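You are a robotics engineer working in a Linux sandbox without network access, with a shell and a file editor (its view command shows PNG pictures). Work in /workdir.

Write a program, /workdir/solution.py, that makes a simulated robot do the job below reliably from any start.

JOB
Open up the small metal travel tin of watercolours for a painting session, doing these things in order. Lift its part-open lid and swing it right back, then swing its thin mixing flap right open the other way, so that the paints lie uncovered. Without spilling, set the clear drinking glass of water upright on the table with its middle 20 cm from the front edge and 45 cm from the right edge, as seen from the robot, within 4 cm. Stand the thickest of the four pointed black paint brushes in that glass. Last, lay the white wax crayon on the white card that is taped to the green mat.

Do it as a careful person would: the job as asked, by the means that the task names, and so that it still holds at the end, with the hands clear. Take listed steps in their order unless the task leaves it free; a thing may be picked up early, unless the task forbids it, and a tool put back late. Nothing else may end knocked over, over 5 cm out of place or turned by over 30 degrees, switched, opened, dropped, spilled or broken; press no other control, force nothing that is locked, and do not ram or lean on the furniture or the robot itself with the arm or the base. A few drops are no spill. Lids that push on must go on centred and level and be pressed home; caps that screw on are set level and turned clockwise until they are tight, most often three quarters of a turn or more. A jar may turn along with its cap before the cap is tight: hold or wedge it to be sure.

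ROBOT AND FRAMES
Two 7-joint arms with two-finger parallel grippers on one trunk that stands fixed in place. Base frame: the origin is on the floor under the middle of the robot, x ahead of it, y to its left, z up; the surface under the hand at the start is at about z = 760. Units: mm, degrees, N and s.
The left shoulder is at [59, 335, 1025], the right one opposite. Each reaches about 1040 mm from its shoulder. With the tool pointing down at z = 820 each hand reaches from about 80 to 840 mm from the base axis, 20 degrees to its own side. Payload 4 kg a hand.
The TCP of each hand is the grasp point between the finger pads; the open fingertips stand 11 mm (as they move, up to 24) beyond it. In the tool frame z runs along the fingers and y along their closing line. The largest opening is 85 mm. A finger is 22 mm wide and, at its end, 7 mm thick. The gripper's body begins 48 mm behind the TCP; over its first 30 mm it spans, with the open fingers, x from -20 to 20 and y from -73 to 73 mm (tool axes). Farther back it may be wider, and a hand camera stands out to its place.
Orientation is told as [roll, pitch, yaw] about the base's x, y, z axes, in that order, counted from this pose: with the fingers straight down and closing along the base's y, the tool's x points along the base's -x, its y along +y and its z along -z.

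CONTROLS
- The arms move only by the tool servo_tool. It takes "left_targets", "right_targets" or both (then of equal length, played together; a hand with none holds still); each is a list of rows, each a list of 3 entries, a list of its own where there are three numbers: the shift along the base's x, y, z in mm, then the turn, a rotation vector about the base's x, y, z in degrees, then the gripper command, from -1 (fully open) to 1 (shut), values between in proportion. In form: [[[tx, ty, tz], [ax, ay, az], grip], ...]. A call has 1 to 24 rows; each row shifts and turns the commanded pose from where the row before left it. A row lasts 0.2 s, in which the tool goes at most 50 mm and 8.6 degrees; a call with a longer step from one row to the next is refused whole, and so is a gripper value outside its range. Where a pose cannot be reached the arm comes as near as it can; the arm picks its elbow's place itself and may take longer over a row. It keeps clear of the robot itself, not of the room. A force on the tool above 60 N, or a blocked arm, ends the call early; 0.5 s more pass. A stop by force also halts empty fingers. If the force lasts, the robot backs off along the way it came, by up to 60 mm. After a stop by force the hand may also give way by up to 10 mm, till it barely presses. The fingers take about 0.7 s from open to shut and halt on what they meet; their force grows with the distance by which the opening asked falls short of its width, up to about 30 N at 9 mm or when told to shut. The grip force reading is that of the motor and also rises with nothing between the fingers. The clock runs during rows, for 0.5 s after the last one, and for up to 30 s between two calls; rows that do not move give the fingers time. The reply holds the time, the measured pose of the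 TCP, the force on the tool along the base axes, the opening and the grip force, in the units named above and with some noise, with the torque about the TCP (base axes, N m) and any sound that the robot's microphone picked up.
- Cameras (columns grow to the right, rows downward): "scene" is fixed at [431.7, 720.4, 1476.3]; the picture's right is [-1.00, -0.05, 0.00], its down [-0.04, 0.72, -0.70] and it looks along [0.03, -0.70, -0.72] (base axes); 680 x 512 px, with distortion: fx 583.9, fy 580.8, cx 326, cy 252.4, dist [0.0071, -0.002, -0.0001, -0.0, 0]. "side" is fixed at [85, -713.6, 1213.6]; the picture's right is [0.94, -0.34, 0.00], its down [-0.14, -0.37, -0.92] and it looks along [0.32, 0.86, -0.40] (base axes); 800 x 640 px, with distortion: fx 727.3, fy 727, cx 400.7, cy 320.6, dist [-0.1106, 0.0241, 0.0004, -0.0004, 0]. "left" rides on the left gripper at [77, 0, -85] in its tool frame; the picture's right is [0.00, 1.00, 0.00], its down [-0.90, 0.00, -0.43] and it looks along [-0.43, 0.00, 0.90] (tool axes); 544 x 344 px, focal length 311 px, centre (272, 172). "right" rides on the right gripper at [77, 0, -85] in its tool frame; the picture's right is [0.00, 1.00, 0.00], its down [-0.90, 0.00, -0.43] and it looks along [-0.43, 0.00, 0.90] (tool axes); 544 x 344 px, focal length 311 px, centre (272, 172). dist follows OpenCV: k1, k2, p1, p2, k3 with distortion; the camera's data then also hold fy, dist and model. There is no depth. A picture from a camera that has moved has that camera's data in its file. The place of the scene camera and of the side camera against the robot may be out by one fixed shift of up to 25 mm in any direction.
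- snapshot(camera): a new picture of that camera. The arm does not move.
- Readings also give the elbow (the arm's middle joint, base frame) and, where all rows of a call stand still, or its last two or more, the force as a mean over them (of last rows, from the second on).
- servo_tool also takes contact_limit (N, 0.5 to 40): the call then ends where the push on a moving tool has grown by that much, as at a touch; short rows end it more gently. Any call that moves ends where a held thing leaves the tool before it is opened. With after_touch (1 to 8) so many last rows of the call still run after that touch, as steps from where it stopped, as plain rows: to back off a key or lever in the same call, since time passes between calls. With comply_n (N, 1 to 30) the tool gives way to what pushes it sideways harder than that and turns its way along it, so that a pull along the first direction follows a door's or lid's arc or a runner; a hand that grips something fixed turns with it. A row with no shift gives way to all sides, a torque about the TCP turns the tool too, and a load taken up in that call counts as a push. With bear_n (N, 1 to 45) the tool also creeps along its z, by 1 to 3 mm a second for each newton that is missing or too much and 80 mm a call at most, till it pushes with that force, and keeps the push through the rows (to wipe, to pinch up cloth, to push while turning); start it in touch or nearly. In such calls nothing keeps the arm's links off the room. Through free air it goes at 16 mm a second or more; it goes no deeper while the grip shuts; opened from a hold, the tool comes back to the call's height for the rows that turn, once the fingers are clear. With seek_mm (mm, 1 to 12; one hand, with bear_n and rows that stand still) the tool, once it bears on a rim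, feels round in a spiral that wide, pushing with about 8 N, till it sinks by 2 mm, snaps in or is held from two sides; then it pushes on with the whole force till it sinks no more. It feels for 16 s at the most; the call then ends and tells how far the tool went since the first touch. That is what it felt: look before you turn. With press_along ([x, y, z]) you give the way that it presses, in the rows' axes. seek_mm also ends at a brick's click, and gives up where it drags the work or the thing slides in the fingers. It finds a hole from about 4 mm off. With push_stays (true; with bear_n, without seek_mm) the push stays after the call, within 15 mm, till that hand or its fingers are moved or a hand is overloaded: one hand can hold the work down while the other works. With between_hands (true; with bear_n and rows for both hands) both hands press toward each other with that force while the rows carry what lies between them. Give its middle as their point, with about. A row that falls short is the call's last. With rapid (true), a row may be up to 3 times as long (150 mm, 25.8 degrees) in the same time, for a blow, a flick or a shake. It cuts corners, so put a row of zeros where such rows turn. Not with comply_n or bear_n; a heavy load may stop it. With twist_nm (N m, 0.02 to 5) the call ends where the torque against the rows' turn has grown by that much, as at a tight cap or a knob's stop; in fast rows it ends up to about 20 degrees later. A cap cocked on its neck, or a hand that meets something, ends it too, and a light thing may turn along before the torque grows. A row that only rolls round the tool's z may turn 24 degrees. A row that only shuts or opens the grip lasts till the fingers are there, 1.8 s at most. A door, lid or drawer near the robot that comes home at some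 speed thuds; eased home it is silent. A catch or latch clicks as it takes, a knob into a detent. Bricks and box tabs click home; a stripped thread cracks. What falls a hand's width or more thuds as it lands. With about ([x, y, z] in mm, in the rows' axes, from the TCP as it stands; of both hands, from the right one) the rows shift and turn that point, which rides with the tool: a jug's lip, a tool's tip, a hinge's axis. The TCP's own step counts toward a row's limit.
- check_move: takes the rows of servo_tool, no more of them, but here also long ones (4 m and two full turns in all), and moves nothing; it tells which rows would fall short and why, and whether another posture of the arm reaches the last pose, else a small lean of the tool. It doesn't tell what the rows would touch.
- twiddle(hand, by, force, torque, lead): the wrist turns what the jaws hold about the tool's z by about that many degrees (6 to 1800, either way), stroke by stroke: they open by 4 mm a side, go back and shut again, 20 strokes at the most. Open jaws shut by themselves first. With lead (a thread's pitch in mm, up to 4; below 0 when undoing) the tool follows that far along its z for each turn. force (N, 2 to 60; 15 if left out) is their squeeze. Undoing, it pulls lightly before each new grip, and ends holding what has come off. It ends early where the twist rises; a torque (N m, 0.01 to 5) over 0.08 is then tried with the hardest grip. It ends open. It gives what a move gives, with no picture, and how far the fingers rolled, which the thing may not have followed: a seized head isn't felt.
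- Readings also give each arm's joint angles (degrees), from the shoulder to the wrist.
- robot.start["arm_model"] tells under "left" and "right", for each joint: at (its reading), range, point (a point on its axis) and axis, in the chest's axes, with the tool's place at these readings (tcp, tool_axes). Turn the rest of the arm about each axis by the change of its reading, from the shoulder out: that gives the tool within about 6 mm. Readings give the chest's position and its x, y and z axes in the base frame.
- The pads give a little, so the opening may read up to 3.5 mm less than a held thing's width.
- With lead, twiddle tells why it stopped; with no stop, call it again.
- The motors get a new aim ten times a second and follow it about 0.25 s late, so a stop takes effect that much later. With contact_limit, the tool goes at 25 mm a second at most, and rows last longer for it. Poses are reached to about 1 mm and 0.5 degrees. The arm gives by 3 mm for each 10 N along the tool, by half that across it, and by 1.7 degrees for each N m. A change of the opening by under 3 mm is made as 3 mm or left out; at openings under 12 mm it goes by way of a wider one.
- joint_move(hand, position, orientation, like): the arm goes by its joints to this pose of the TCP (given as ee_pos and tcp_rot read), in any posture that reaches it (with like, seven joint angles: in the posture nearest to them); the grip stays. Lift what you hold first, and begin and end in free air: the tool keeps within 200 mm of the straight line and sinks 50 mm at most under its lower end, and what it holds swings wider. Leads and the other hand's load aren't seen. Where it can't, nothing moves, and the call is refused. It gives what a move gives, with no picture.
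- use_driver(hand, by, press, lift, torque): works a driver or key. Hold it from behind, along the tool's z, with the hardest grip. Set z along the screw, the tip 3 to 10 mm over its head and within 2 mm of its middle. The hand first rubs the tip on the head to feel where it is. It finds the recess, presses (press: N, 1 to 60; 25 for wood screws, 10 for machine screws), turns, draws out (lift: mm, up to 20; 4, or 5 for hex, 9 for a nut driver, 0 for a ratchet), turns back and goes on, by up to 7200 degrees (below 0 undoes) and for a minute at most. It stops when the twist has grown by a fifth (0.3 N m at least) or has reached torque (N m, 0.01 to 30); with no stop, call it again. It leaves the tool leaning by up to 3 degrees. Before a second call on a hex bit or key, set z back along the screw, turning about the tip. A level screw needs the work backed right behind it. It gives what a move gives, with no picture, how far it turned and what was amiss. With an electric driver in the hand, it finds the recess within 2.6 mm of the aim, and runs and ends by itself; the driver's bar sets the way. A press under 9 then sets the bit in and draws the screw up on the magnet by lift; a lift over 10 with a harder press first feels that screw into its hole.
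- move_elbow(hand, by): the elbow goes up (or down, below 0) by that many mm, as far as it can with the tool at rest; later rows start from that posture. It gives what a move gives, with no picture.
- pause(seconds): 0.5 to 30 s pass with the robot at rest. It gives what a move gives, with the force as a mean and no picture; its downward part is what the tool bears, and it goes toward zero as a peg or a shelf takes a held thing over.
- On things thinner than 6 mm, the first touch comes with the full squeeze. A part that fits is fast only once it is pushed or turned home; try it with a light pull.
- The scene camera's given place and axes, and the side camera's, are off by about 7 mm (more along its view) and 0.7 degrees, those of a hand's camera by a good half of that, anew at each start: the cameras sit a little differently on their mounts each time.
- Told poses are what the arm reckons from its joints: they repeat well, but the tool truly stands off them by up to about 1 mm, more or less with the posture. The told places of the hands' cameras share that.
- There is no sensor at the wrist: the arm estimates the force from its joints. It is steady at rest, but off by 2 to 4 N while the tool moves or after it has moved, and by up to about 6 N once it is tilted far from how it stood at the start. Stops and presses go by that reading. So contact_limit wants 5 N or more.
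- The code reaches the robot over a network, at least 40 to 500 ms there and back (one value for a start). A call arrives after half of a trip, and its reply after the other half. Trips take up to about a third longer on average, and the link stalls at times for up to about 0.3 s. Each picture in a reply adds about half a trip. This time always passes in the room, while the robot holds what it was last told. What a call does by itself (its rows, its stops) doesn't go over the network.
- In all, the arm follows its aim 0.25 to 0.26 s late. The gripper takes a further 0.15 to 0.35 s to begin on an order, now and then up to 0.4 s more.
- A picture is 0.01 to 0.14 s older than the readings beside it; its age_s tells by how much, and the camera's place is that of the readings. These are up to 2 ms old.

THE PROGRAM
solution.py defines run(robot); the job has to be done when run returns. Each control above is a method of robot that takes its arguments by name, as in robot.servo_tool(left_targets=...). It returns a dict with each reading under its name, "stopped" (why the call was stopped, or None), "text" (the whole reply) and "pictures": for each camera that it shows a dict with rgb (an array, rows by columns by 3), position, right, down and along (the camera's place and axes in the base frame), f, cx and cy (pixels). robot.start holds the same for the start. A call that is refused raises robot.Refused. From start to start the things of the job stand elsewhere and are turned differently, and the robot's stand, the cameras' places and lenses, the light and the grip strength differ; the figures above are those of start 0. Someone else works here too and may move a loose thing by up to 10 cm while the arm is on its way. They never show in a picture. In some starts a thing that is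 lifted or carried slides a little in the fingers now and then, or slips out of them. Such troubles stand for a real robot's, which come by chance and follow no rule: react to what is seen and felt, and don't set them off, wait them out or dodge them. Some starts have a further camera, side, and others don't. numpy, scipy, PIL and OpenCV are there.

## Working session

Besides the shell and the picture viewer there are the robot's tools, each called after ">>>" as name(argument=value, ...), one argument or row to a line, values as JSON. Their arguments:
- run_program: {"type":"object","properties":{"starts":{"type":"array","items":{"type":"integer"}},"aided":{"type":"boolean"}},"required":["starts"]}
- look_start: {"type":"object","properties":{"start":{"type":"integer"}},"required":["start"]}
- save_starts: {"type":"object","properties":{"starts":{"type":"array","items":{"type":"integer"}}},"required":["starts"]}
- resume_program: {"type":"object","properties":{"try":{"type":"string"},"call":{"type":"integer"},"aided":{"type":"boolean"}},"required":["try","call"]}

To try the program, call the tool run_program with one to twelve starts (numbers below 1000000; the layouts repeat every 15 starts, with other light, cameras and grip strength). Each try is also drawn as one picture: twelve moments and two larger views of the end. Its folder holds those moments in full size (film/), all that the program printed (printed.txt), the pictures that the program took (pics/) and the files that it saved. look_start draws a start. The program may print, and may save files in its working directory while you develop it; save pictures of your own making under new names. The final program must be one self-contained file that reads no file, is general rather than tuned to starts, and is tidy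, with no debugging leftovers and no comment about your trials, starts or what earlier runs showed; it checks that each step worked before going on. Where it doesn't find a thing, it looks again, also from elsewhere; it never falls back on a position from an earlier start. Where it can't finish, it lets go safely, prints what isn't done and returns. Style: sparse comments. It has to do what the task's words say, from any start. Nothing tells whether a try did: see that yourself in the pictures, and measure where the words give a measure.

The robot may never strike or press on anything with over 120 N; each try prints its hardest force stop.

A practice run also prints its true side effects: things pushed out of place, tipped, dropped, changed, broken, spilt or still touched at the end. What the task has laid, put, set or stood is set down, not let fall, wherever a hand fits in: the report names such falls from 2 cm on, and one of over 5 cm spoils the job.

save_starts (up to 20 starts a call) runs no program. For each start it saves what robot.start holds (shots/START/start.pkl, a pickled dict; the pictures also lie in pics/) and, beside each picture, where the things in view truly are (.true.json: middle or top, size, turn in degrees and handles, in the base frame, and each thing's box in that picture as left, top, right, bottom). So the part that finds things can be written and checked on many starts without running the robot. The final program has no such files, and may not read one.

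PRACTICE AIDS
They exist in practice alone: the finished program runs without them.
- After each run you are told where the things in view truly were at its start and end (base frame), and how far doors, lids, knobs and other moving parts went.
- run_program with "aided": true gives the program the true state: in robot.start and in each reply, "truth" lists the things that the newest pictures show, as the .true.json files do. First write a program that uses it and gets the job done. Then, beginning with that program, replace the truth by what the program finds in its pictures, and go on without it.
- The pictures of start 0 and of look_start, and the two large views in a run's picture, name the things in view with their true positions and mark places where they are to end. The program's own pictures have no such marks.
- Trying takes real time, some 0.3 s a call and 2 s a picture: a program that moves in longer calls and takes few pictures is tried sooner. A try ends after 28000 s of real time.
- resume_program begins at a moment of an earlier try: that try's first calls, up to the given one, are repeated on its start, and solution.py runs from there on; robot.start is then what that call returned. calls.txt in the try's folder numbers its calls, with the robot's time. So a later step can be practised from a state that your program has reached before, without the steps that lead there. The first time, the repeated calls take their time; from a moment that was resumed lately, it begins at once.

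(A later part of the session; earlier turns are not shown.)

```bash
cd /workdir && cat src/10_view.py src/20_detect.py
```

```text
# ---------------------------------------------------------------- pictures

def blur(image, sigma):
    return cv2.GaussianBlur(image, (0, 0), sigma)


def disc(radius):
    return cv2.getStructuringElement(cv2.MORPH_ELLIPSE, (2 * radius + 1, 2 * radius + 1))


class Grid:
    """A raster over the table: rows run along x, columns along y."""

    def __init__(self, low, high, step):
        self.low, self.step = np.array(low[:2], float), step
        self.points = lattice(np.arange(low[0], high[0], step), np.arange(low[1], high[1], step), [TABLE])[:, :, 0]

    @classmethod
    def around(cls, centre, radius, step):
        return cls(np.subtract(centre[:2], radius), np.add(centre[:2], radius), step)

    @classmethod
    def workspace(cls, step):
        return cls((130, -720), (980, 720), step)

    def read(self, image, points):
        index = np.rint((np.asarray(points)[..., :2] - self.low) / self.step).astype(int)
        index = np.clip(index, 0, np.array(image.shape[:2]) - 1)
        return image[index[..., 0], index[..., 1]]


class View:
    """A hand camera's picture; mount corrects the camera's told place (shift and turn in its own axes)."""

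    def __init__(self, picture, position, axes, opening, mount=None):
        self.rgb = np.asarray(picture["rgb"], np.float32)
        self.focal = picture["f"]
        self.middle = np.array([picture["cx"], picture["cy"]]) - 0.5
        self.told = np.array(picture["position"], float), np.column_stack(
            [picture["right"], picture["down"], picture["along"]])
        self.tool = position, axes, opening
        self.remount(mount)

    def placed(self, mount):
        position, axes = self.told
        return position + axes @ mount[:3], axes @ turn(mount[3:])

    def remount(self, mount):
        self.position, self.axes = self.placed(np.zeros(6) if mount is None else mount)
        position, axes, opening = self.tool
        gap, tip = opening / 2, finger_reach(opening)
        hidden = np.zeros(self.rgb.shape[:2], np.uint8)
        parts = [(11, [(gap, tip), (gap + 8, tip), (gap + 15, tip - 18), (gap + 16, tip - 40), (gap, tip - 40)]),
                 (19, [(gap + 1, tip - 37), (gap + 18, tip - 36), (gap + 30, tip - 41), (gap + 44, tip - 62),
                       (gap / 2, tip - 70)])]
        for side, (width, outline) in product((-1, 1), parts):
            corners = np.array([(x, side * y, z) for x in (-width, width) for y, z in outline])
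            pixels = self.project(position + corners @ axes.T)
            cv2.fillConvexPoly(hidden, cv2.convexHull(pixels.astype(np.int32)), 1)
        self.free = 1 - cv2.dilate(hidden, disc(24 if mount is None else 5))
        self.free[[0, -1], :] = self.free[:, [0, -1]] = 0

    def relative(self, origin, axes):
        """This view as if the plane through origin with these axes (as rows) were the table top."""
        other = copy(self)
        other.position, other.axes = axes @ (self.position - origin) + TABLE * UP, axes @ self.axes
        return other

    def project(self, points):
        local = (np.asarray(points, float) - self.position) @ self.axes
        return self.middle + self.focal * local[..., :2] / np.maximum(local[..., 2:], 1.0)

    def on_table(self, pixels, mount):
        position, axes = self.placed(mount)
        rays = np.column_stack([(pixels - self.middle) / self.focal, np.ones(len(pixels))]) @ axes.T
        return (position + rays * (TABLE - position[2]) / rays[:, 2:])[:, :2]

    def sample(self, points, detail=0.0):
        """Colours at these points, smoothed to about detail mm, and which of them are in sight."""
        points = np.asarray(points, float)
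        pixels = np.clip(self.project(points), -9, 9999).astype(np.float32)
        flat = pixels.reshape(len(pixels), -1, 2)
        sigma = 0.4 * detail * self.focal / max(self.position[2] - points[..., 2].mean(), 60.0)
        image = blur(self.rgb, sigma) if sigma > 0.5 else self.rgb
        colours = cv2.remap(image, flat, None, cv2.INTER_LINEAR, borderMode=cv2.BORDER_REPLICATE)
        seen = cv2.remap(self.free, flat, None, cv2.INTER_NEAREST)
        return colours.reshape(points.shape), seen.reshape(points.shape[:-1]) > 0


def table_matches(views, search):
    """Pixel pairs at which two views show the same patch of the table."""
    grid, half = Grid.workspace(1.5), 14
    textures, usable = [], []
    for view in views:
        colours, seen = view.sample(grid.points, grid.step)
        shade = np.log(colours.mean(-1) + 15.0)
        textures.append(blur(shade, 1.0) - blur(shade, 6.0))
        usable.append(cv2.erode(seen.astype(np.uint8), np.ones((2 * half + 5,) * 2, np.uint8)) > 0)
    wide = half + search
    spots = list(product(*(range(wide, size - wide, 20) for size in grid.points.shape[:2])))
    matches = []
    for a, b in combinations(range(len(views)), 2):
        pairs = []
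        for i, j in spots:
            if not (usable[a][i, j] and usable[b][i, j]):
                continue
            score = cv2.matchTemplate(textures[b][i - wide:i + wide + 1, j - wide:j + wide + 1],
                                      textures[a][i - half:i + half + 1, j - half:j + half + 1],
                                      cv2.TM_CCOEFF_NORMED)
            r, c = np.unravel_index(score.argmax(), score.shape)
            if score[r, c] < 0.65 or not (0 < r < 2 * search and 0 < c < 2 * search):
                continue
            slope = np.array([score[r + 1, c] - score[r - 1, c], score[r, c + 1] - score[r, c - 1]]) / 2
            mixed = (score[r + 1, c + 1] + score[r - 1, c - 1] - score[r + 1, c - 1] - score[r - 1, c + 1]) / 4
            bend = np.array([[score[r + 1, c] + score[r - 1, c] - 2 * score[r, c], mixed],
                             [mixed, score[r, c + 1] + score[r, c - 1] - 2 * score[r, c]]])
            if np.linalg.eigvalsh(bend).max() > -0.025:
                continue
            shift = (np.array([r, c]) - search - np.linalg.solve(bend, slope)) * grid.step
            pairs.append((grid.points[i, j], grid.points[i, j] + [*shift, 0.0]))
        if len(pairs) >= 5:
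            pairs = np.array(pairs)
            matches.append((a, b, views[a].project(pairs[:, 0]), views[b].project(pairs[:, 1])))
    return matches


def calibrate(views, cameras):
    """Find how both hand cameras sit on their mounts, so that all views agree on the table's pattern."""
    mounts = np.zeros((2, 6))
    spread = np.tile([4.0, 4.0, 4.0, 0.5, 0.5, 0.5], 2)

    def misfit(flat, matches):
        trial = flat.reshape(2, 6)
        gaps = [views[a].on_table(first, trial[cameras[a]]) - views[b].on_table(second, trial[cameras[b]])
                for a, b, first, second in matches]
        return np.concatenate([gap.ravel() for gap in gaps] + [flat / spread])

    for search, scales in ((18, (5.0, 1.5)), (4, (0.7,))):
        matches = table_matches(views, search)
        for scale in scales:
            fit = least_squares(misfit, mounts.ravel(), loss="cauchy", f_scale=scale, x_scale=spread,
                                args=(matches,))
            mounts = fit.x.reshape(2, 6)
        for view, camera in zip(views, cameras):
            view.remount(mounts[camera])
    return mounts, int(np.sum(np.abs(fit.fun) < 1.5)) // 2


# ---------------------------------------------------------------- what the things look like

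GREY, ORANGE, COLOUR = np.array([0.3, 0.4, 0.3]), np.array([1.0, 0.0, -1.0]), np.eye(3)
GLASS = "glass"
GLASS_RADIUS, GLASS_RIM, GLASS_HEIGHT, GLASS_FLOOR = 40.0, 38.5, 92.0, 12.0
CARD_SIZE, CARD_HEIGHT = (140.0, 108.0), 4.0

# Tin frame: x from the flap's hinge to the lid's. A leaf's side is the sign of its hinge's x.
Leaf = namedtuple("Leaf", "name side length half_width depth")
LID, FLAP = Leaf("lid", 1, 71.0, 61.0, 5.0), Leaf("flap", -1, 62.0, 56.0, 0.0)
HINGE_OFFSET, HINGE_HEIGHT, PAINT_HEIGHT = 34.0, 13.0, 10.0
PANS = [((-18, -47), (104, 53, 37)), ((-18, -31), (46, 50, 73)), ((-18, -14.5), (85, 44, 54)),
        ((-18, 7.5), (233, 143, 7)), ((-18, 27), (59, 48, 71)), ((-18, 48), (120, 38, 46)),
        ((17, -45), (42, 68, 56)), ((17, -25), (215, 41, 39)), ((17, -8.5), (96, 103, 30)),
        ((17, 9.5), (38, 50, 121)), ((17, 27.5), (183, 129, 19)), ((17, 47), (34, 60, 65))]
WARM_PANS, TRAY = [PANS[3][0], PANS[7][0]], 160.0


def chroma(colours):
    red, green, blue = np.moveaxis(np.asarray(colours, np.float32), -1, 0)
    return np.stack([red - green, (red + green) / 2 - blue], -1)


def shade_and_chroma(colours):
    return np.concatenate([colours.mean(-1, keepdims=True), chroma(colours)], -1)


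def mixed(colours, mix):
    return (colours.reshape(-1, 3) @ mix).reshape(colours.shape[:-1] + (-1,))


def bare(colours):
    """Where the table's dark cover shows."""
    return (colours.max(-1) < 115) & (np.abs(chroma(colours)).max(-1) < 20)


def likeness(seen, model, weight):
    """Weighted correlation of each pose's samples with a model; the last axis holds the channels."""
    inner = tuple(range(1, seen.ndim - 1))
    weight = weight[..., None] / (weight.sum(inner, keepdims=True)[..., None] + 1e-6)
    seen, model = (values - (values * weight).sum(inner, keepdims=True) for values in (seen, model))
    both, first, second = ((values * weight).sum(inner).sum(-1) for values in (seen * model, seen ** 2, model ** 2))
    return both / np.sqrt((first + 9.0) * (second + 1e-6))


def peaks(grid, response, count, floor):
    tops = np.argwhere((response >= cv2.dilate(response, disc(4))) & (response > floor))
    order = np.argsort(-response[tuple(tops.T)])[:count]
    return [grid.points[i, j] for i, j in tops[order]]


def spots(view, grid, height, mix, floor=6.0):
    """Small patches that stand out from their surroundings in this mix of red, green and blue."""
    colours, seen = view.sample(grid.points + height * UP, grid.step)
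    image = colours @ np.float32(mix)
    return peaks(grid, (blur(image, 3.2 / grid.step) - blur(image, 10.0 / grid.step)) * seen, 30, floor)


def laid_out(poses, local):
    poses = np.asarray(poses, float).reshape((-1, 3) + (1,) * (local.ndim - 1))
    cos, sin = np.cos(np.radians(poses[:, 2])), np.sin(np.radians(poses[:, 2]))
    x = poses[:, 0] + cos * local[..., 0] - sin * local[..., 1]
    y = poses[:, 1] + sin * local[..., 0] + cos * local[..., 1]
    return np.stack([x, y, np.broadcast_to(TABLE + local[..., 2], x.shape)], -1)


def pinned(anchor, spot, yaw):
    """The pose with this yaw that puts a thing's anchor on the spot."""
    return Pose(*(np.asarray(spot[:2]) - np.asarray(anchor) @ Pose(0, 0, yaw).axes[:2, :2]), yaw)


class Pattern:
    """A thing that is found by scoring poses against a picture."""
    pivot = 0.0

    def best_of(self, view, trials):
        scores = self.score(view, trials)
        return float(scores.max()), Pose(*trials[scores.argmax()])

    def nudged(self, pose, move):
        return pinned((self.pivot, 0), pose.world([self.pivot, 0, 0])[:2] + move[:2], pose.yaw + move[2])

    def refine(self, view, pose):
        moves = lattice(*[(0, -1, 1)] * 3).reshape(-1, 3)
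        score = -1.0
        for step in (4.0, 2.0, 1.0, 0.4):
            for _ in range(8):
                before = score
                score, pose = self.best_of(view, [self.nudged(pose, move * step) for move in moves])
                if score < before + 1e-5:
                    break
        return score, pose

    def search(self, view, grid):
        """Likely poses in one picture as (score, pose), the best first."""
        starts = [self.best_of(view, [pinned(anchor, spot, yaw) for anchor in anchors for yaw in range(0, 360, 5)])
                  for spot, anchors in self.clues(view, grid)]
        starts = [pose for _, pose in sorted(starts, reverse=True)[:5]]
        starts += [self.nudged(pose, (0, 0, 180)) for pose in starts[:2]]
        return sorted((self.refine(view, pose) for pose in starts), reverse=True)


class Paints(Pattern):
    """The tin's two rows of pans, of which the raised leaves may hide one."""
    name, sure = "tin", 0.62

    def __init__(self):
        self.local = lattice(np.arange(-27.5, 28, 2.5), np.arange(-57.5, 58, 2.5), [PAINT_HEIGHT])[:, :, 0]
        colours = TRAY
        for place, colour in PANS:
            cover = np.clip(((7.5, 6.0) - np.abs(self.local[..., :2] - place)) / 4 + 0.5, 0, 1).prod(-1)
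            colours = colours + cover[..., None] * np.subtract(colour, TRAY)
        self.model = shade_and_chroma(colours)

    def clues(self, view, grid):
        return [(spot, WARM_PANS) for spot in spots(view, grid, PAINT_HEIGHT, ORANGE)]

    def rows(self, view, poses):
        colours, seen = view.sample(laid_out(poses, self.local), 2.5)
        looks = shade_and_chroma(colours)
        deep = np.interp(np.percentile(colours.max(-1), 15, axis=(1, 2)), (110, 170), (1.0, 0.3))
        return [deep * seen[:, row].mean((1, 2)) * likeness(looks[:, row], self.model[row], seen[:, row])
                for row in (slice(0, 9), slice(-9, None))]

    def score(self, view, poses):
        rows = self.rows(view, poses)
        return 0.8 * np.max(rows, 0) + 0.2 * np.min(rows, 0)

    def lies_at(self, view, pose):
        score, found = self.refine(view, pose)
        return score > 0.22 and apart(found, pose) < 5


class Stick(Pattern):
    """A thin round thing lying down; x runs toward its point.

    Its parts are stretches with the colour mix that they show in; along the marked stretch the stripes must match.
    """
    sure = 0.66

    def __init__(self, name, outline, stripes, parts, marked, alike, marks):
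        self.name, self.outline, self.alike, self.marks = name, np.transpose(outline), alike, marks
        self.ends = outline[0][0], outline[-1][0]
        self.radius, self.pivot = float(self.radius_at(20.0)), float(np.mean(marked))
        along, across = np.arange(self.ends[0] - 15, self.ends[1] + 16, 2.0), np.arange(-12, 13, 2.0)
        self.local = lattice(along, across, [self.radius])[:, :, 0]
        self.axis = lattice(np.linspace(*self.ends, 24), [0], [self.radius]).reshape(-1, 3)
        cover = np.clip((self.radius_at(along)[:, None] - np.abs(across)) / 4 + 0.5, 0, 1).astype(np.float32)
        starts, colours = zip(*stripes)
        body = np.float32(colours)[np.searchsorted(starts, along, "right") - 1]
        self.body = cover[..., None] * blur(body[:, None, :], 0.7)
        self.ground_share = ((1 - cover) * (1 - 0.7 * blur(cover, 1.5)))[..., None]
        self.side = (across > 0).astype(int)
        self.parts = [((along >= low) & (along <= high), np.float32(mix).reshape(3, -1)) for low, high, mix in parts]
        self.marked = (along >= marked[0]) & (along <= marked[1])

    def radius_at(self, along):
        return np.interp(along, *self.outline, left=-9, right=-9)

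    def clues(self, view, grid):
        return [(spot, [(x, 0) for x in anchors]) for mix, anchors in self.marks
                for spot in spots(view, grid, self.radius, mix)]

    def stripes(self, colours):
        core = colours[:, self.marked, 4:-4].mean(2)
        return shade_and_chroma(gaussian_filter1d(core, 1.2, 1) - gaussian_filter1d(core, core.shape[1] / 5, 1))

    def shares(self, view, poses):
        """For each part, the share of its contrast to the ground that the thing explains; and how fitting it looks."""
        colours, seen = view.sample(laid_out(poses, self.local), 3.0)
        sides = median_filter(colours[:, ::3, [0, -1]], (1, 7, 1, 1), mode="nearest")
        ground = sides[:, np.arange(colours.shape[1]) // 3][:, :, self.side]
        seen = seen[:, :, 3:-3].all(2)
        shares = []
        for rows, mix in self.parts:
            weight, around = seen[:, rows, None, None], ground[:, rows]
            rest = mixed(colours[:, rows] - self.ground_share[rows] * around, mix) * weight
            body = mixed(self.body[rows], mix) * weight
            gain = np.clip((rest * body).sum((1, 2, 3)) / ((body ** 2).sum((1, 2, 3)) + 1),
                           np.maximum(0.4, around.mean((1, 2, 3)) / 230), 1.6)
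            misfit = ((rest - gain[:, None, None, None] * body) ** 2).mean((1, 2, 3))
            contrast = ((mixed(colours[:, rows] - around, mix) * weight) ** 2).mean((1, 2, 3))
            shares.append((contrast - misfit) / (contrast + 5.0) * np.minimum(1.0, 2.0 * weight.mean((1, 2, 3))))
        left, right = np.moveaxis(ground[:, self.marked][:, :, [0, -1]].mean(-1), -1, 0)
        lopsided = (np.abs(left - right) / (left + right + 30)).mean(1)
        stripes = likeness(self.stripes(colours), self.stripes(self.body[None]), seen[:, self.marked])
        return np.maximum(shares, 0.0), np.interp(stripes, self.alike, (0.2, 1.0)) * (1 - 0.5 * lopsided)

    def score(self, view, poses):
        shares, fitting = self.shares(view, poses)
        return (0.7 * shares.min(0) + 0.3 * shares.mean(0)) * fitting

    def lies_at(self, view, pose):
        """Whether a picture from between the fingers, which shows only some of it, has it at this pose."""
        offsets = lattice(np.arange(-60, 61, 2), np.arange(-6, 7, 2), [0]).reshape(-1, 3)
        shares = self.shares(view, [(x, y, pose.yaw) for x, y, _ in pose.world(offsets)])[0]
        shares = shares[[mix.shape == COLOUR.shape for _, mix in self.parts]]
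        best = shares.mean(0).argmax()
        return shares[:, best].max() > 0.4 and abs(offsets[best, 0]) <= 14


WAX, PRINT = (210, 210, 205), (135, 135, 132)
BRISTLES = 89.0
BRUSH = Stick("brush", [(-113, 1.7), (-30, 5.4), (30, 5.5), (78, 4.6), (91, 6.0), (100, 4.5), (112, 0.5)],
              stripes=[(-200, (48, 48, 49)), (30, (115, 112, 105)), (39, (150, 147, 139)), (78, (180, 122, 44)),
                       (100, (150, 100, 45))],
              parts=[(-113, 80, COLOUR), (56, 127, ORANGE)], marked=(0, 104), alike=(0.6, 0.92),
              marks=[(ORANGE, [BRISTLES])])
CRAYON = Stick("crayon", [(-45, 4.2), (30, 4.2), (44, 1.5)],
               stripes=[(-200, WAX), (-38, PRINT), (-26, WAX), (10, PRINT), (22, WAX)],
               parts=[(-60, -24, COLOUR), (-24, 8, COLOUR), (8, 60, COLOUR)], marked=(-41, 31), alike=(0.3, 0.75),
               marks=[(GREY, [-20, -8, 4, 28]), (-GREY, [-32, 16])])
TIN = Paints()


def leaf_point(tin, leaf, angle, radius, across=0.0):
    angle = np.radians(angle)
    return tin.world(np.stack(np.broadcast_arrays(leaf.side * (HINGE_OFFSET - radius * np.cos(angle)), across,
                                                  HINGE_HEIGHT + radius * np.sin(angle)), -1))


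def leaf_angle(views, tin, leaf):
    """The opening angle at which the leaf's three free edges show best."""
    angles = np.arange(40.0, 181.0, 1.0)[:, None]
    across = np.linspace(-1, 1, 16) * (leaf.half_width - 7)
    radii = np.linspace(0.3, 0.9, 8) * leaf.length
    edges = [leaf_point(tin, leaf, angles, leaf.length, across)]
    edges += [leaf_point(tin, leaf, angles, radii, side * leaf.half_width) for side in (-1, 1)]
    total = 0.0
    for edge in edges:
        strength, count = 0.0, 2.0
        for view in views:
            sight = edge - view.position
            normal = np.cross(sight, edge[:, -1:] - edge[:, :1])
            size = np.maximum(2.0, 2.0 * np.linalg.norm(sight, axis=-1, keepdims=True) / view.focal)
            normal *= size / np.linalg.norm(normal, axis=-1, keepdims=True)
            (first, seen), (second, _) = view.sample(edge + normal), view.sample(edge - normal)
            step = np.abs(np.log((first.mean(-1) + 15) / (second.mean(-1) + 15)))
            strength = strength + (np.minimum(step, 0.6) * seen).sum(1)
            count = count + seen.sum(1)
        total = total + np.sqrt(strength / count)
    return float(angles[total.argmax(), 0])


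def rim_scores(view, grid, lift=0.0):
    """How much of a circle like the glass's rim runs round each place, and how much of it is in sight."""
    colours, seen = view.sample(grid.points + (GLASS_HEIGHT - 1 + lift) * UP, grid.step)
    slope = np.gradient(blur(np.log(colours.mean(-1) + 15.0), 0.7))
    slope = slope[0] + 1j * slope[1]
    lines = slope ** 2 / (np.abs(slope) ** 2 + 0.02 ** 2) * seen
    half = int(45 / grid.step)
    offsets = lattice(*[np.arange(-half, half + 1) * grid.step] * 2) @ [1, 1j]
    ring = np.exp(-0.5 * ((np.abs(offsets) - GLASS_RIM) / 1.3) ** 2)
    ring /= ring.sum()
    radial = ring * np.exp(2j * np.angle(offsets))

    def gather(image, kernel):
        return cv2.filter2D(image.astype(np.float32), -1, kernel.astype(np.float32), borderType=cv2.BORDER_CONSTANT)

    solid = (colours.max(-1) > 130) | (np.abs(chroma(colours)).max(-1) > 25)
    solid = cv2.dilate(cv2.erode(solid.astype(np.uint8), disc(round(2 / grid.step))), disc(round(6 / grid.step)))
    clear = np.clip((0.9 - gather(solid * seen, ring) / (gather(seen, ring) + 0.01)) / 0.3, 0, 1)
    return (gather(lines.real, radial.real) + gather(lines.imag, radial.imag)) * clear, gather(seen, ring)


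def glass_places(views, grid):
    """Places where the pictures together show a rim at the glass's height, the best first."""
    scores, sights = zip(*(rim_scores(view, grid) for view in views))
    total = sum(cv2.dilate(score, disc(1)) for score in scores) / np.sqrt(sum(sights) + 1)
    return peaks(grid, blur(total, 0.7), 3, 0.25)


def rim_near(view, place, within, lift=0.0):
    """The middle of the glass if its rim shows within this distance of the place."""
    grid = Grid.around(place, within + 48, 0.5 if view.position[2] < TABLE + 230 else 1.0)
    scores, sights = rim_scores(view, grid, lift)
    scores = scores / (sights + 0.03) * (np.linalg.norm(grid.points - above(place, 0), axis=-1) < within)
    return next(iter(peaks(grid, scores, 1, 0.3)), None)


def top_view(views, grid, height):
    """The median colour of each place in all pictures that show it; black where none does."""
    colours, seen = map(np.array, zip(*(view.sample(grid.points + height * UP, grid.step) for view in views)))
    ranked = np.sort(np.where(seen[..., None], colours, 999.0), axis=0)
    middle = np.maximum(seen.sum(0) - 1, 0) // 2
    return np.take_along_axis(ranked, middle[None, ..., None], 0)[0] * seen.any(0)[..., None]


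def table_corner(views):
    """The table's near right corner, with x running along its right edge and y along its front edge."""
    grid = Grid.workspace(2.0)
    dark = blur(bare(top_view(views, grid, 0.0)).astype(np.float32), 3.0) > 0.9
    edges = np.zeros((2,) + dark.shape)
    for view in views:
        colours, seen = view.sample(grid.points, grid.step)
        shade, seen = np.log(colours + 15.0), cv2.erode(seen.astype(np.uint8), disc(4)) > 0
        for axis, edge in enumerate(edges):
            step = np.roll(shade, 2, axis) - np.roll(shade, -2, axis)
            lighter = seen & (step[..., 0] > 0.25) & np.roll(dark, -8, axis) & np.roll(dark, -30, axis)
            wood_beyond = step @ ORANGE > 0.15
            edge += lighter * np.where(wood_beyond, 1.0, 0.15 * ~np.roll(bare(colours), 2, axis))
    offsets, fits = np.arange(-1000.0, 1001.0), []
    for yaw in np.arange(-25, 25.1, 0.5):
        axes = Pose(0, 0, yaw).axes[:2]
        votes = gaussian_filter1d([np.histogram(grid.points[edge > 0] @ axis, offsets, weights=edge[edge > 0] ** 0.5)[0]
                                   for edge, axis in zip(edges, axes)], 2.0)
        fits.append((votes.max(1).prod(), votes.max(1).min(), Pose(*(offsets[votes.argmax(1)] @ axes)[:2], yaw)))
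    _, support, corner = max(fits)
    return corner if support > 30 else None


def card_pose(views):
    """The white rectangle with green all round it; x runs along its longer side."""
    grid = Grid.workspace(2.0)
    colours = top_view(views, grid, CARD_HEIGHT)
    green = (colours[..., 1] > 1.2 * colours[..., 0] + 4) & (colours[..., 1] > 0.85 * colours[..., 2])
    white = cv2.morphologyEx((colours.min(-1) > 105).astype(np.uint8), cv2.MORPH_CLOSE, disc(2))
    count, labels = cv2.connectedComponents(cv2.morphologyEx(white, cv2.MORPH_OPEN, disc(6)))
    for label in range(1, count):
        patch = (labels == label).astype(np.uint8)
        centre, size, yaw = cv2.minAreaRect(grid.points[patch > 0][:, :2].astype(np.float32))
        border = cv2.dilate(patch, disc(5)) > cv2.dilate(patch, disc(2))
        if min(size) > 0.8 * CARD_SIZE[1] and 0.9 < max(size) / CARD_SIZE[0] < 1.4 and green[border].mean() > 0.4:
            return Pose(*centre, yaw if size[0] > size[1] else yaw - 90.0)
    return None
```

```bash
cd /workdir && cat build.sh dev/stress.py dev/scen.py dev/wrap.py lg.sh; ls runs | tail -12
```

```text
#!/bin/bash
cd /workdir; cat src/*.py > solution.py
for f in "$@"; do cat dev/$f.py >> solution.py; done
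python -m py_compile solution.py && rm -rf __pycache__ && wc -l solution.py


GL = [(381,-238),(571,-16),(481,-194),(447,-253),(552,-455),(531,-209),(374,-257),(387,-134),(525,-78),(392,-166),(456,-475),(429,-176),(359,-92),(338,-225),(511,-93)]
def setup(robot):
    j = Job(robot); j.complete(j.survey); L = j.layout
    n = int(np.argmin([apart(g, L.glass) for g in GL]))
    for item in SCEN[n]:
        log('SETUP', item)
        if item[0] == 'g':
            t = L.corner.world([*item[1:3], 0]); arm = j.rig.nearest(L.glass, t); goal, j.goal = j.goal, t
            j.complete(j.place_glass); j.goal = goal
        elif item[0] in 'bc':
            st = BRUSH if item[0] == 'b' else CRAYON; spot = Pose(*L.corner.world([*item[1:3], 0])[:2], item[3])
            def put():
                pose = j.find(st, j.rig.left)
                for g, arm, aim in j.holds(pose, SPARE_GRASPS[st], j.rig.arms):
                    drop = g.aim(arm, spot, *item[4:])
                    if any(True for _ in j.holds(spot, [g], [arm])) and arm.can_go(*arm.route_to(aim), drop):
                        j.pick(g, arm, aim, pose); j.lay(g, arm, drop, spot); return True
                print('setup impossible', item); return True
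            j.complete(put)
        else: DROPS.append(item[1:])
    for arm in j.rig.arms: arm.park()
    for arm in j.rig.arms: arm.travel(aim_at((500, arm.side * 200, 1050), 0))
    print('setup done', SCEN[n]); return j.rig.state
DROPS = []; _carry = Job.carry
def carry(s, stick, arm, way):
    if DROPS and DROPS[0][0] == stick.name[0] and getattr(s, 'real', 0):
        _, leg, share, shift = DROPS.pop(0); full = [arm.aim] + way
        stop = full[leg - 1] + share * (full[leg] - full[leg - 1]) + aim_at(shift, 0)
        arm.go(*way[:leg], stop, speed=100); arm.jaws(30); s.rig.wait(1); arm.jaws(0)
        s.layout.poses[stick] = Pose(*arm.position[:2], arm.aim[3]); raise Trouble('TEST DROP')
    _carry(s, stick, arm, way)
Job.carry = carry
def run(robot):
    try:
        state = setup(robot); j = Job(robot); j.rig.state = state; RIG[0] = j.rig; j.real = 1; j.run()
    except Exception: log(traceback.format_exc()); builtins.print(traceback.format_exc()[-600:])
    finally: pickle.dump(DATA, open('data.pkl', 'wb'))
SCEN = {
 0: [('g', 265, 535), ('c', 135, 500, 50)],
 2: [('b', 235, 600, -10), ('c', 215, 440, 30)],
 6: [('c', 30, 885, 60), ('b', 190, 480, 100)],
 7: [('b', 135, 455, 92), ('c', 265, 450, 85)][::-1],
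 10: [('c', 260, 1060, 20), ('g', 60, 70)],
 11: [('g', 235, 240), ('c', 170, 725, -90)],
}
SCEN[7] = [('g', 100, 260)] + SCEN[7]


import builtins, pickle, time, traceback, functools
np.set_printoptions(suppress=True, precision=1, linewidth=250)
LOG = open('log.txt', 'w'); DATA = []; CTX = []; RIG = []; TRUTH = {}
def log(*a): builtins.print('%6.1f' % (RIG[0].state['time'] if RIG else 0), ' ' * len(CTX), *a, file=LOG, flush=True)
def print(*a): log('PRINT', *a); builtins.print('%.0f' % RIG[0].state['time'], *[str(x).replace('Trouble: ', '')[:62] for x in a])
def short(x):
    if isinstance(x, (Arm, Stick, Paints, Leaf)): return x.name
    if isinstance(x, (float, np.floating)): return '%.2f' % x if abs(x) < 2 else '%.1f' % x
    if isinstance(x, (tuple, list)): return '(' + ' '.join(short(y) for y in x[:8]) + ')'
    if isinstance(x, (View, Grid, Job, Layout, Rig)): return '.'
    return str(x)[:70]
def trace(owner, name, enter=False):
    g = globals()
    f = g[name] if owner is None else getattr(owner, name)
    @functools.wraps(f)
    def w(*a, **k):
        if enter: log('>', name, short(a))
        CTX.append(name)
        try: r = f(*a, **k)
        except Exception as e:
            CTX.pop(); log('!', name, '' if enter else short(a), repr(e)[:200]); raise
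        CTX.pop(); log('<', name, '' if enter else short(a), '=', short(r)); return r
    if owner is None: g[name] = w
    else: setattr(owner, name, staticmethod(w) if isinstance(owner.__dict__.get(name), staticmethod) else w)
for n, f in list(vars(Job).items()):
    if not n.startswith('_') and n not in ('looks', 'holds', 'run', 'complete', 'look_at') and (callable(f) or isinstance(f, staticmethod)): trace(Job, n, True)
for n in ('calibrate', 'leaf_angle', 'rim_near', 'glass_places', 'table_corner', 'card_pose'): trace(None, n)
trace(Stick, 'lies_at'); trace(Paints, 'lies_at'); trace(Arm, 'can_go')
_search = Pattern.search; _refine = Pattern.refine; _peaks = peaks
def search(s, v, g):
    CTX.append('search'); r = _search(s, v, g); CTX.pop(); log('search', s.name, short(r[:3])); return r
def refine(s, v, p):
    r = _refine(s, v, p)
    if CTX[-1] != 'search': log('refine', s.name, short(r))
    return r
def peaks(grid, response, count, floor):
    if CTX[-1] in ('rim_near', 'stand_brush', 'glass_places', 'bristles_in'): log('peak %.2f' % response.max())
    return _peaks(grid, response, count, floor)
Pattern.search = search; Pattern.refine = refine
_play = Rig.play
def play(s, rows, touch=None):
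    if not RIG: RIG.append(s)
    try: return _play(s, rows, touch)
    finally:
        for arm, part in rows.items():
            if len(part) > 1 or CTX[-1:] != ['look']:
                log('  ', arm.name, len(part), arm.aim, 'F', arm.reading('wrist_force'), 'w', arm.opening, 'q', arm.reading('joint angles').astype(int), (s.state['stopped'] or '')[:90])
Rig.play = play
_look = Arm.look; _View = View.__init__
def vinit(s, picture, *a):
    _View(s, picture, *a)
    DATA.append(dict(ctx=list(CTX), pic=picture, args=a, time=RIG[0].state['time'])); log('pic', len(DATA) - 1)
def look(s):
    CTX.append('look')
    try: return _look(s)
    finally: CTX.pop()
Arm.look = look; View.__init__ = vinit
def run(robot):
    t0 = time.process_time()
    try: Job(robot).run()
    except Exception: log(traceback.format_exc()); builtins.print(traceback.format_exc()[-600:])
    finally: pickle.dump(DATA, open('data.pkl', 'wb')); log('cpu', time.process_time() - t0)
_spots = spots
def spots(view, grid, height, mix, floor=6.0):
    r = _spots(view, grid, height, mix, floor)
    if CTX[-1] != 'search':
        c, s = view.sample(grid.points + height * UP, grid.step); im = c @ np.float32(mix); R = (blur(im, 3.2 / grid.step) - blur(im, 10 / grid.step)) * s
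        mid = grid.points.reshape(-1, 3).mean(0)
        log('spots', [(int(apart(p, mid)), int(grid.read(R, p))) for p in r[:5]])
    return r
#!/bin/bash
# lg.sh run from to : condensed log
awk -v a=${2:-0} -v b=${3:-9999} '$1>=a && $1<=b' /workdir/runs/$1/log.txt | grep -v "left 1 \|right 1 \|= None$\|> seek\|< seek\|> find \|> let_go\|> make_safe\| peak " | sed 's/q \[.*\]//; s/  */ /g; s/\[ /[/g' | cut -c1-${4:-150}
013_start51
013_start52
013_start53
013_start54
013_start55
013_start56
014_start60
014_start62
014_start66
014_start67
014_start70
014_start71
```

```bash
cd /workdir && grep -n "PRINT\|SETUP" runs/014_start70/log.txt | cut -c1-120 | head -40
```

```text
30:  20.3  SETUP ('c', 260, 1060, 20)
47:  46.5  PRINT Trouble: the fingers missed the crayon
84:  75.1  PRINT Trouble: stopped in row 8 (left hand): the held thing left the tool; the commanded pose is now the meas
132: 118.4  SETUP ('g', 60, 70)
203: 186.3  PRINT setup done [('c', 260, 1060, 20), ('g', 60, 70)]
829: 538.6  PRINT Trouble: a finger met something beside the crayon
870: 586.7  PRINT Trouble: a finger met something beside the crayon
1191: 682.2  PRINT Trouble: the crayon isn't in sight
1231: 755.9  PRINT Trouble: a finger met something beside the crayon
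1272: 804.7  PRINT Trouble: a finger met something beside the crayon
1614: 951.5  PRINT Trouble: a finger met something beside the crayon
1655: 999.9  PRINT Trouble: a finger met something beside the crayon
1696:1048.1  PRINT Trouble: a finger met something beside the crayon
2057:1135.6  PRINT Trouble: the crayon isn't in sight
2417:1247.5  PRINT Trouble: the crayon isn't in sight
2457:1319.9  PRINT Trouble: a finger met something beside the crayon
2498:1368.5  PRINT Trouble: a finger met something beside the crayon
2778:1498.6  PRINT Trouble: a finger met something beside the crayon
2819:1546.3  PRINT Trouble: a finger met something beside the crayon
2827:1555.8  PRINT Not done: lay the crayon on the card
```

```bash
cd /workdir && ./lg.sh 014_start70 75 120 | head -40; echo ....; ./lg.sh 014_start70 186 210 | head -40; echo ...; ./lg.sh 014_start70 380 540 130 | grep -v "refine\|^[0-9. ]*left\|^[0-9. ]*right" | head -70
```

```text
 75.1 left 16 [414.8 306.5 813.8 51.1 0. -0.2] F [-0.7 0.4 -1.4] w 0.0 stopped in row 8 (left hand): the held thing left the tool; the commanded pose 
 75.1 ! carry Trouble('stopped in row 8 (left hand): the held thing left the tool; the commanded pose is now the measured one')
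 75.1 ! lay Trouble('stopped in row 8 (left hand): the held thing left the tool; the commanded pose is now the measured one')
 75.1 PRINT Trouble: stopped in row 8 (left hand): the held thing left the tool; the commanded pose is now the measured one
 77.9 left 4 [414.6 306.5 849.3 51.2 -0.1 -0.2] F [0.8 1.2 -0.4] w 20.0 
 79.9 left 7 [414.5 306.5 1010.2 51.2 -0.1 -0.2] F [0.8 1.2 0.1] w 20.0 
 88.5 left 22 [433.1 306.2 1018.3 175.3 9.5 0. ] F [0.8 1.6 0. ] w 29.9 
 90.8 pic 11
 90.8 refine crayon (0.08 (418.6 302.2 37.1))
 90.8 search crayon ((0.87 (398.9 271.9 58.0)) (0.87 (398.9 271.8 58.0)) (0.87 (398.9 271.7 58.0)))
 92.9 left 3 [423.1 267.9 1020.4 169.6 7.9 -0.2] F [1.4 1.3 -0.8] w 85.3 
 93.7 pic 12
 93.7 refine crayon (0.86 (399.5 272.5 58.0))
 93.7 < find = (399.5 272.5 58.0)
 93.7 < can_go (left [423.2 268.3 1020.3 169.6 7.9 -0.1] [416.9 268.7 1017.7 141.7 5.9 -0.1] [410.6 269.2 1015.1 113.8 4. -0.1] [404.3 269.6 1012.6 85
 93.7 > pick (. (crayon -3 0 0 26.4) left [398. 270. 786.1 58. 0. 0. ] (399.5 272.5 58.0))
 98.2 left 18 [397.9 270.2 1010.2 57.7 0.1 0.1] F [0.5 0.3 -0.8] w 85.3 
 102.2 left 7 [397.6 269.7 811. 57.6 0.1 0.2] F [0.2 1.6 0.4] w 26.8 
 104.6 left 9 [398.2 270.5 786. 58.2 0.1 0.1] F [1.1 0.5 0.4] w 26.8 
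 107.4 left 4 [398.5 270.1 816.3 58.2 -0.2 -0.3] F [-0.3 1.3 -0.5] w 8.3 
 107.4 > lay (. (crayon -3 0 0 26.4) left [478.2 461. 786.1 20. 0. 0. ] (481.0 462.0 20))
 107.4 > low_way (. crayon left ([478.2 461. 812.1 20. 0. 0. ]))
 107.4 < low_way = ([468.5 308.1 815. 46.7 -0.1 -0.2] [478.2 461. 812.1 20. 0. 0. ])
 107.4 > carry (. crayon left ([468.5 308.1 815. 46.7 -0.1 -0.2] [478.2 461. 812.1 20. 0. 0. ]))
 110.4 left 12 [477.7 461.4 812. 20. 0.1 0.2] F [0.4 1.3 -1.1] w 8.3 
 113.5 left 12 [477.6 460.5 785.8 20.1 0.1 0.3] F [-0.3 0.8 1.4] w 8.3 
 116.1 left 4 [478.1 460.3 820.8 20. 0.1 0.3] F [0.9 0.6 -1.4] w 26.5 
 118.4 left 8 [477.2 460.9 1009.4 20.1 0.1 0.3] F [1.1 0.4 -0.8] w 26.5 
 118.4 SETUP ('g', 60, 70)
 118.4 > place_glass (.)
 118.4 > find_glass (. right)
....
 186.3 right 26 [499.7 -200.2 1048.9 -0.2 -0.1 -0.2] F [1.4 -0.7 1.5] w 85.3 
 186.3 PRINT setup done [('c', 260, 1060, 20), ('g', 60, 70)]
 186.3 > survey (.)
 191.1 left 6 [300.2 249.8 1160.1 8.1 4.8 -0.1] F [0.5 1. -1.5] w 85.3 
 191.1 right 6 [299.9 -250.8 1160.5 -7.8 4.8 0.4] F [0.6 1.5 0.8] w 85.3 
 191.9 pic 24
 192.8 pic 25
 196.1 left 12 [480.1 185.3 1060.3 90.1 -0.1 0.3] F [0.9 0.7 0.1] w 85.3 
 196.1 right 12 [480.3 -184.5 1059.1 -90. 0. -0.4] F [-0.1 0. 1.2] w 85.3 
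 196.9 pic 26
 197.9 pic 27
 201.3 left 13 [449.7 220.5 1020.2 180.1 -0.2 0.1] F [-0.2 0.7 -0.3] w 85.3 
 201.3 right 13 [449.6 -219.1 1019.7 -180.3 -0.3 0.1] F [2. 0.5 0.9] w 85.3 
 202.1 pic 28
 203.1 pic 29
 205.0 left 5 [620.3 169.8 1079.4 180.2 25. -0.1] F [0.6 1.4 0. ] w 85.3 
 205.0 right 5 [621.2 -169.9 1080.6 -180.3 25. 0.1] F [-0.3 -0.3 1.8] w 85.3 
 205.8 pic 30
 206.8 pic 31
 206.8 < calibrate ((. . . . . . . .) (0 1 0 1 0 1 0 1)) = ([[-0.6 2.2 -3.4 -0. -0.2 -0.6]
 206.8 < table_corner ((. . . . . . . .)) = (221.0 -598.0 0.00)
 206.8 < card_pose ((. . . . . . . .)) = (695.2 195.5 12.5)
 206.8 < glass_places ((. . . . . . . .) .) = ([283. -529.5 760. ] [538. -316.5 760. ] [545.5 -307.5 760. ])
 206.8 search tin ((0.72 (630.4 -33.1 349.0)) (0.48 (591.6 -47.0 349.0)) (0.41 (611.2 46.1 346.2)))
 206.8 search tin ((0.75 (629.8 -33.1 349.0)) (0.75 (629.6 -33.1 349.4)) (0.45 (545.6 126.1 3.4)))
 206.8 search brush ((0.91 (441.9 140.2 355.0)) (0.13 (162.4 378.8 92.4)) (0.11 (153.1 361.7 78.6)))
 206.8 search crayon ((0.56 (702.0 381.2 353.0)) (0.56 (702.3 381.4 353.0)) (0.49 (682.3 384.3 532.4)))
 206.8 search crayon ((0.51 (491.9 -373.9 119.0)) (0.51 (491.8 -373.6 118.8)) (0.48 (515.2 -314.1 42.6)))
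 206.8 search crayon ((0.41 (769.7 352.1 32.6)) (0.41 (769.8 352.2 32.6)) (0.34 (812.9 427.4 10.0)))
 206.8 search crayon ((0.56 (535.4 -306.9 20.6)) (0.56 (535.0 -307.0 381.0)) (0.56 (541.6 -307.5 530.4)))
 206.8 search crayon ((0.55 (485.8 459.6 21.6)) (0.41 (442.1 438.6 44.0)) (0.41 (442.1 438.9 43.6)))
 206.8 search crayon ((0.45 (520.4 -312.8 37.6)) (0.45 (337.1 -508.1 184.2)) (0.40 (492.2 -379.6 117.8)))
 206.8 search crayon ((0.46 (686.1 384.6 169.6)) (0.45 (700.9 380.3 351.0)) (0.41 (671.3 381.5 173.8)))
 206.8 search crayon ((0.57 (589.1 -333.3 309.4)) (0.57 (588.0 -331.5 311.0)) (0.54 (582.8 -324.0 322.6)))
 206.8 < survey = True
 206.8 > open_lid (.)
 206.8 > open_leaf (. lid)
...
 384.7 > confirm (. brush left (441.5 140.2 355.0))
 385.5 pic 66
 385.5 < lies_at (brush . (441.5 140.2 355.0)) = True
 388.7 > insert_brush (. left (brush -28 180 0 30))
 388.7 > low_way (. brush left ([411.7 22.8 816.3 234. 0. 0. ] [407.5 82.6 816.3 234. 0. 0. ]))
 388.7 < low_way = ([413.1 106.7 816.3 192.9 0. 0.1] [411.7 22.8 816.3 234. 0. 0. ])
 388.7 > carry (. brush left ([413.1 106.7 816.3 192.9 0. 0.1] [411.7 22.8 816.3 234. 0. 0. ] [407.1 -75.8 1025.3 234. -62. 0. ] [
 395.3 > watch (. [423.5 -146.8 892. ] 309.0)
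 399.6 pic 67
 403.1 < watch = .
 403.1 < rim_near (. [423.5 -146.8 760. ] 15) = [423.5 -145.8 760. ]
 403.1 > brush_in_hand (left . [0. 0. 20.6])
 403.1 spots [(20, 70)]
 403.1 < brush_in_hand = ([143. 0. 20.6] -0.00)
 414.4 < stand_brush = False
 414.4 > stand_brush (.)
 414.4 > find_glass (. left)
 421.6 pic 68
 421.6 < rim_near (. [423.5 -146.8 760. ] 10) = [423.5 -145.8 760. ]
 421.6 < find_glass = ([423.5 -145.8 760. ] .)
 421.6 spots [(17, 48), (52, 16)]
 421.6 < stand_brush = True
 421.6 > lay_crayon (.)
 421.6 > find_card (. left)
 426.0 pic 69
 426.0 < card_pose ((.)) = (694.1 196.9 13.5)
 426.0 < find_card = (694.1 196.9 13.5)
 432.4 pic 70
 432.4 search crayon ((0.42 (493.4 -385.2 126.6)) (0.40 (583.2 -323.0 323.0)) (0.38 (551.8 -306.2 1.00)))
 432.4 search crayon ((0.43 (567.0 -409.7 216.4)) (0.40 (583.2 -323.0 323.0)) (0.39 (718.8 -96.3 21.4)))
 444.3 pic 71
 444.3 search crayon ((0.46 (582.8 -322.2 323.4)) (0.42 (598.2 -352.9 289.2)) (0.41 (534.2 -306.4 22.6)))
 444.3 search crayon ((0.52 (431.2 -113.4 146.0)) (0.50 (549.4 -305.5 4.6)) (0.46 (582.8 -322.2 323.4)))
 456.1 pic 72
 456.1 search crayon ((0.53 (595.0 -345.9 295.8)) (0.50 (586.8 -328.5 316.6)) (0.49 (595.3 -371.1 267.6)))
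 456.1 search crayon ((0.50 (586.8 -328.5 316.6)) (0.49 (595.3 -371.1 267.6)) (0.47 (596.4 -370.1 68.4)))
 462.1 pic 73
 462.1 search crayon ((0.49 (569.9 -405.5 215.6)) (0.42 (494.1 -383.4 128.2)) (0.39 (597.6 -350.1 287.0)))
 462.1 search crayon ((0.49 (569.9 -405.5 215.6)) (0.42 (489.2 -370.0 113.0)) (0.39 (597.6 -350.1 287.0)))
 473.7 pic 74
 473.7 search crayon ((0.43 (498.0 -384.6 128.2)) (0.43 (495.0 -378.0 121.2)) (0.39 (585.4 -318.5 326.4)))
 473.7 > is_new (. crayon 0.43 (498.0 -384.6 128.2))
 473.7 < is_new = False
 473.7 > is_new (. crayon 0.43 (495.0 -378.0 121.2))
 473.7 < is_new = False
 473.7 search crayon ((0.44 (573.3 -407.6 217.2)) (0.43 (496.8 -382.5 126.0)) (0.39 (549.3 -302.8 8.4)))
 473.7 > is_new (. crayon 0.44 (573.3 -407.6 217.2))
 473.7 < is_new = False
 473.7 > is_new (. crayon 0.43 (496.8 -382.5 126.0))
 473.7 < is_new = False
 486.0 pic 75
 487.0 pic 76
 491.0 pic 77
 492.0 pic 78
 496.3 pic 79
 497.3 pic 80
 499.9 pic 81
 500.9 pic 82
 500.9 search crayon ()
 500.9 search crayon ((0.56 (703.0 381.0 14.0)) (0.53 (707.9 383.1 354.0)) (0.50 (685.0 377.0 189.0)))
 500.9 search crayon ((0.48 (494.9 -380.1 284.4)) (0.47 (494.9 -381.9 126.4)) (0.46 (496.3 -384.7 129.0)))
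 500.9 > is_new (. crayon 0.48 (494.9 -380.1 284.4))
 500.9 < is_new = False
 500.9 > is_new (. crayon 0.47 (494.9 -381.9 126.4))
 500.9 < is_new = False
 500.9 > is_new (. crayon 0.46 (496.3 -384.7 129.0))
 500.9 < is_new = False
 500.9 > is_new (. crayon 0.45 (572.9 -412.3 213.0))
 500.9 < is_new = False
 500.9 search crayon ((0.49 (490.7 -365.9 109.6)) (0.48 (494.6 -379.7 283.8)) (0.47 (495.4 -383.6 128.0)))
```

```bash
cd /workdir && ls runs/014_start70 runs/014_start70/film; cat pv.py; cat dev/dat.py
```

```text
runs/014_start70:
calls.txt
data.pkl
film
film.png
log.txt
pics
printed.txt
solution.py

runs/014_start70/film:
00_0s.png
01_45s.png
02_94s.png
03_139s.png
04_201s.png
05_348s.png
06_480s.png
07_794s.png
08_936s.png
09_1097s.png
10_1361s.png
11_1556s.png
import sys;sys.path.insert(0,'/workdir/dev')
from dat import *
r=glob.glob('runs/'+sys.argv[1])[0];D=load(r);I=[int(i) for i in sys.argv[2].split(',')]
sheet([D[i]['pic']['rgb'] for i in I],'v/a.png',int(sys.argv[3]) if len(sys.argv)>3 else 3,float(sys.argv[4]) if len(sys.argv)>4 else .7,['%d %s'%(i,'/'.join(D[i]['ctx'][:-1])) for i in I])
import pickle,glob,numpy as np,cv2
def runs(pat='runs/00[67]_*'): return sorted(glob.glob(pat),key=lambda d:int(d.split('start')[1]))
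def load(d): return pickle.load(open(d+'/data.pkl','rb'))
def sheet(ims,out,cols=3,scale=1.,labels=None):
    ims=[np.ascontiguousarray(np.clip(i,0,255).astype(np.uint8)) for i in ims]
    ims=[cv2.cvtColor(i,cv2.COLOR_GRAY2RGB) if i.ndim==2 else i for i in ims]
    ims=[cv2.resize(i,None,fx=scale,fy=scale,interpolation=cv2.INTER_AREA if scale<1 else cv2.INTER_CUBIC) for i in ims]
    h=max(i.shape[0] for i in ims);w=max(i.shape[1] for i in ims)
    W=np.zeros((h*((len(ims)+cols-1)//cols),w*cols,3),np.uint8)
    for k,i in enumerate(ims):
        if labels: cv2.putText(i,str(labels[k]),(3,12),0,.4,(255,255,0),1)
        W[h*(k//cols):h*(k//cols)+i.shape[0],w*(k%cols):w*(k%cols)+i.shape[1]]=i
    cv2.imwrite(out,W[...,::-1])
def lib(parts='0*,1*,2*'):
    import types
    m=types.ModuleType('m')
    for p in parts.split(','):
        for f in sorted(glob.glob('/workdir/src/'+p+'.py')): exec(compile(open(f).read(),f,'exec'),m.__dict__)
    return m
def view(m,d,mount=None):
    h=d['cam'];r=d['st'][h+'_tcp_rot']
    return m.View(d['pic'],np.array(d['st'][h+'_ee_pos']),m.tool_axes(r[2],r[1],r[0]),d['st'][h+'_opening'],None if mount is None else mount[int(h=='right')])
def mounts(r): return np.load(r+'/mount.npy')
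np.set_printoptions(suppress=True,precision=2,linewidth=200)
```

```bash
cd /workdir && python pv.py 014_start70 24,26,28,30 2 1.0
```

```text
(no output)
```

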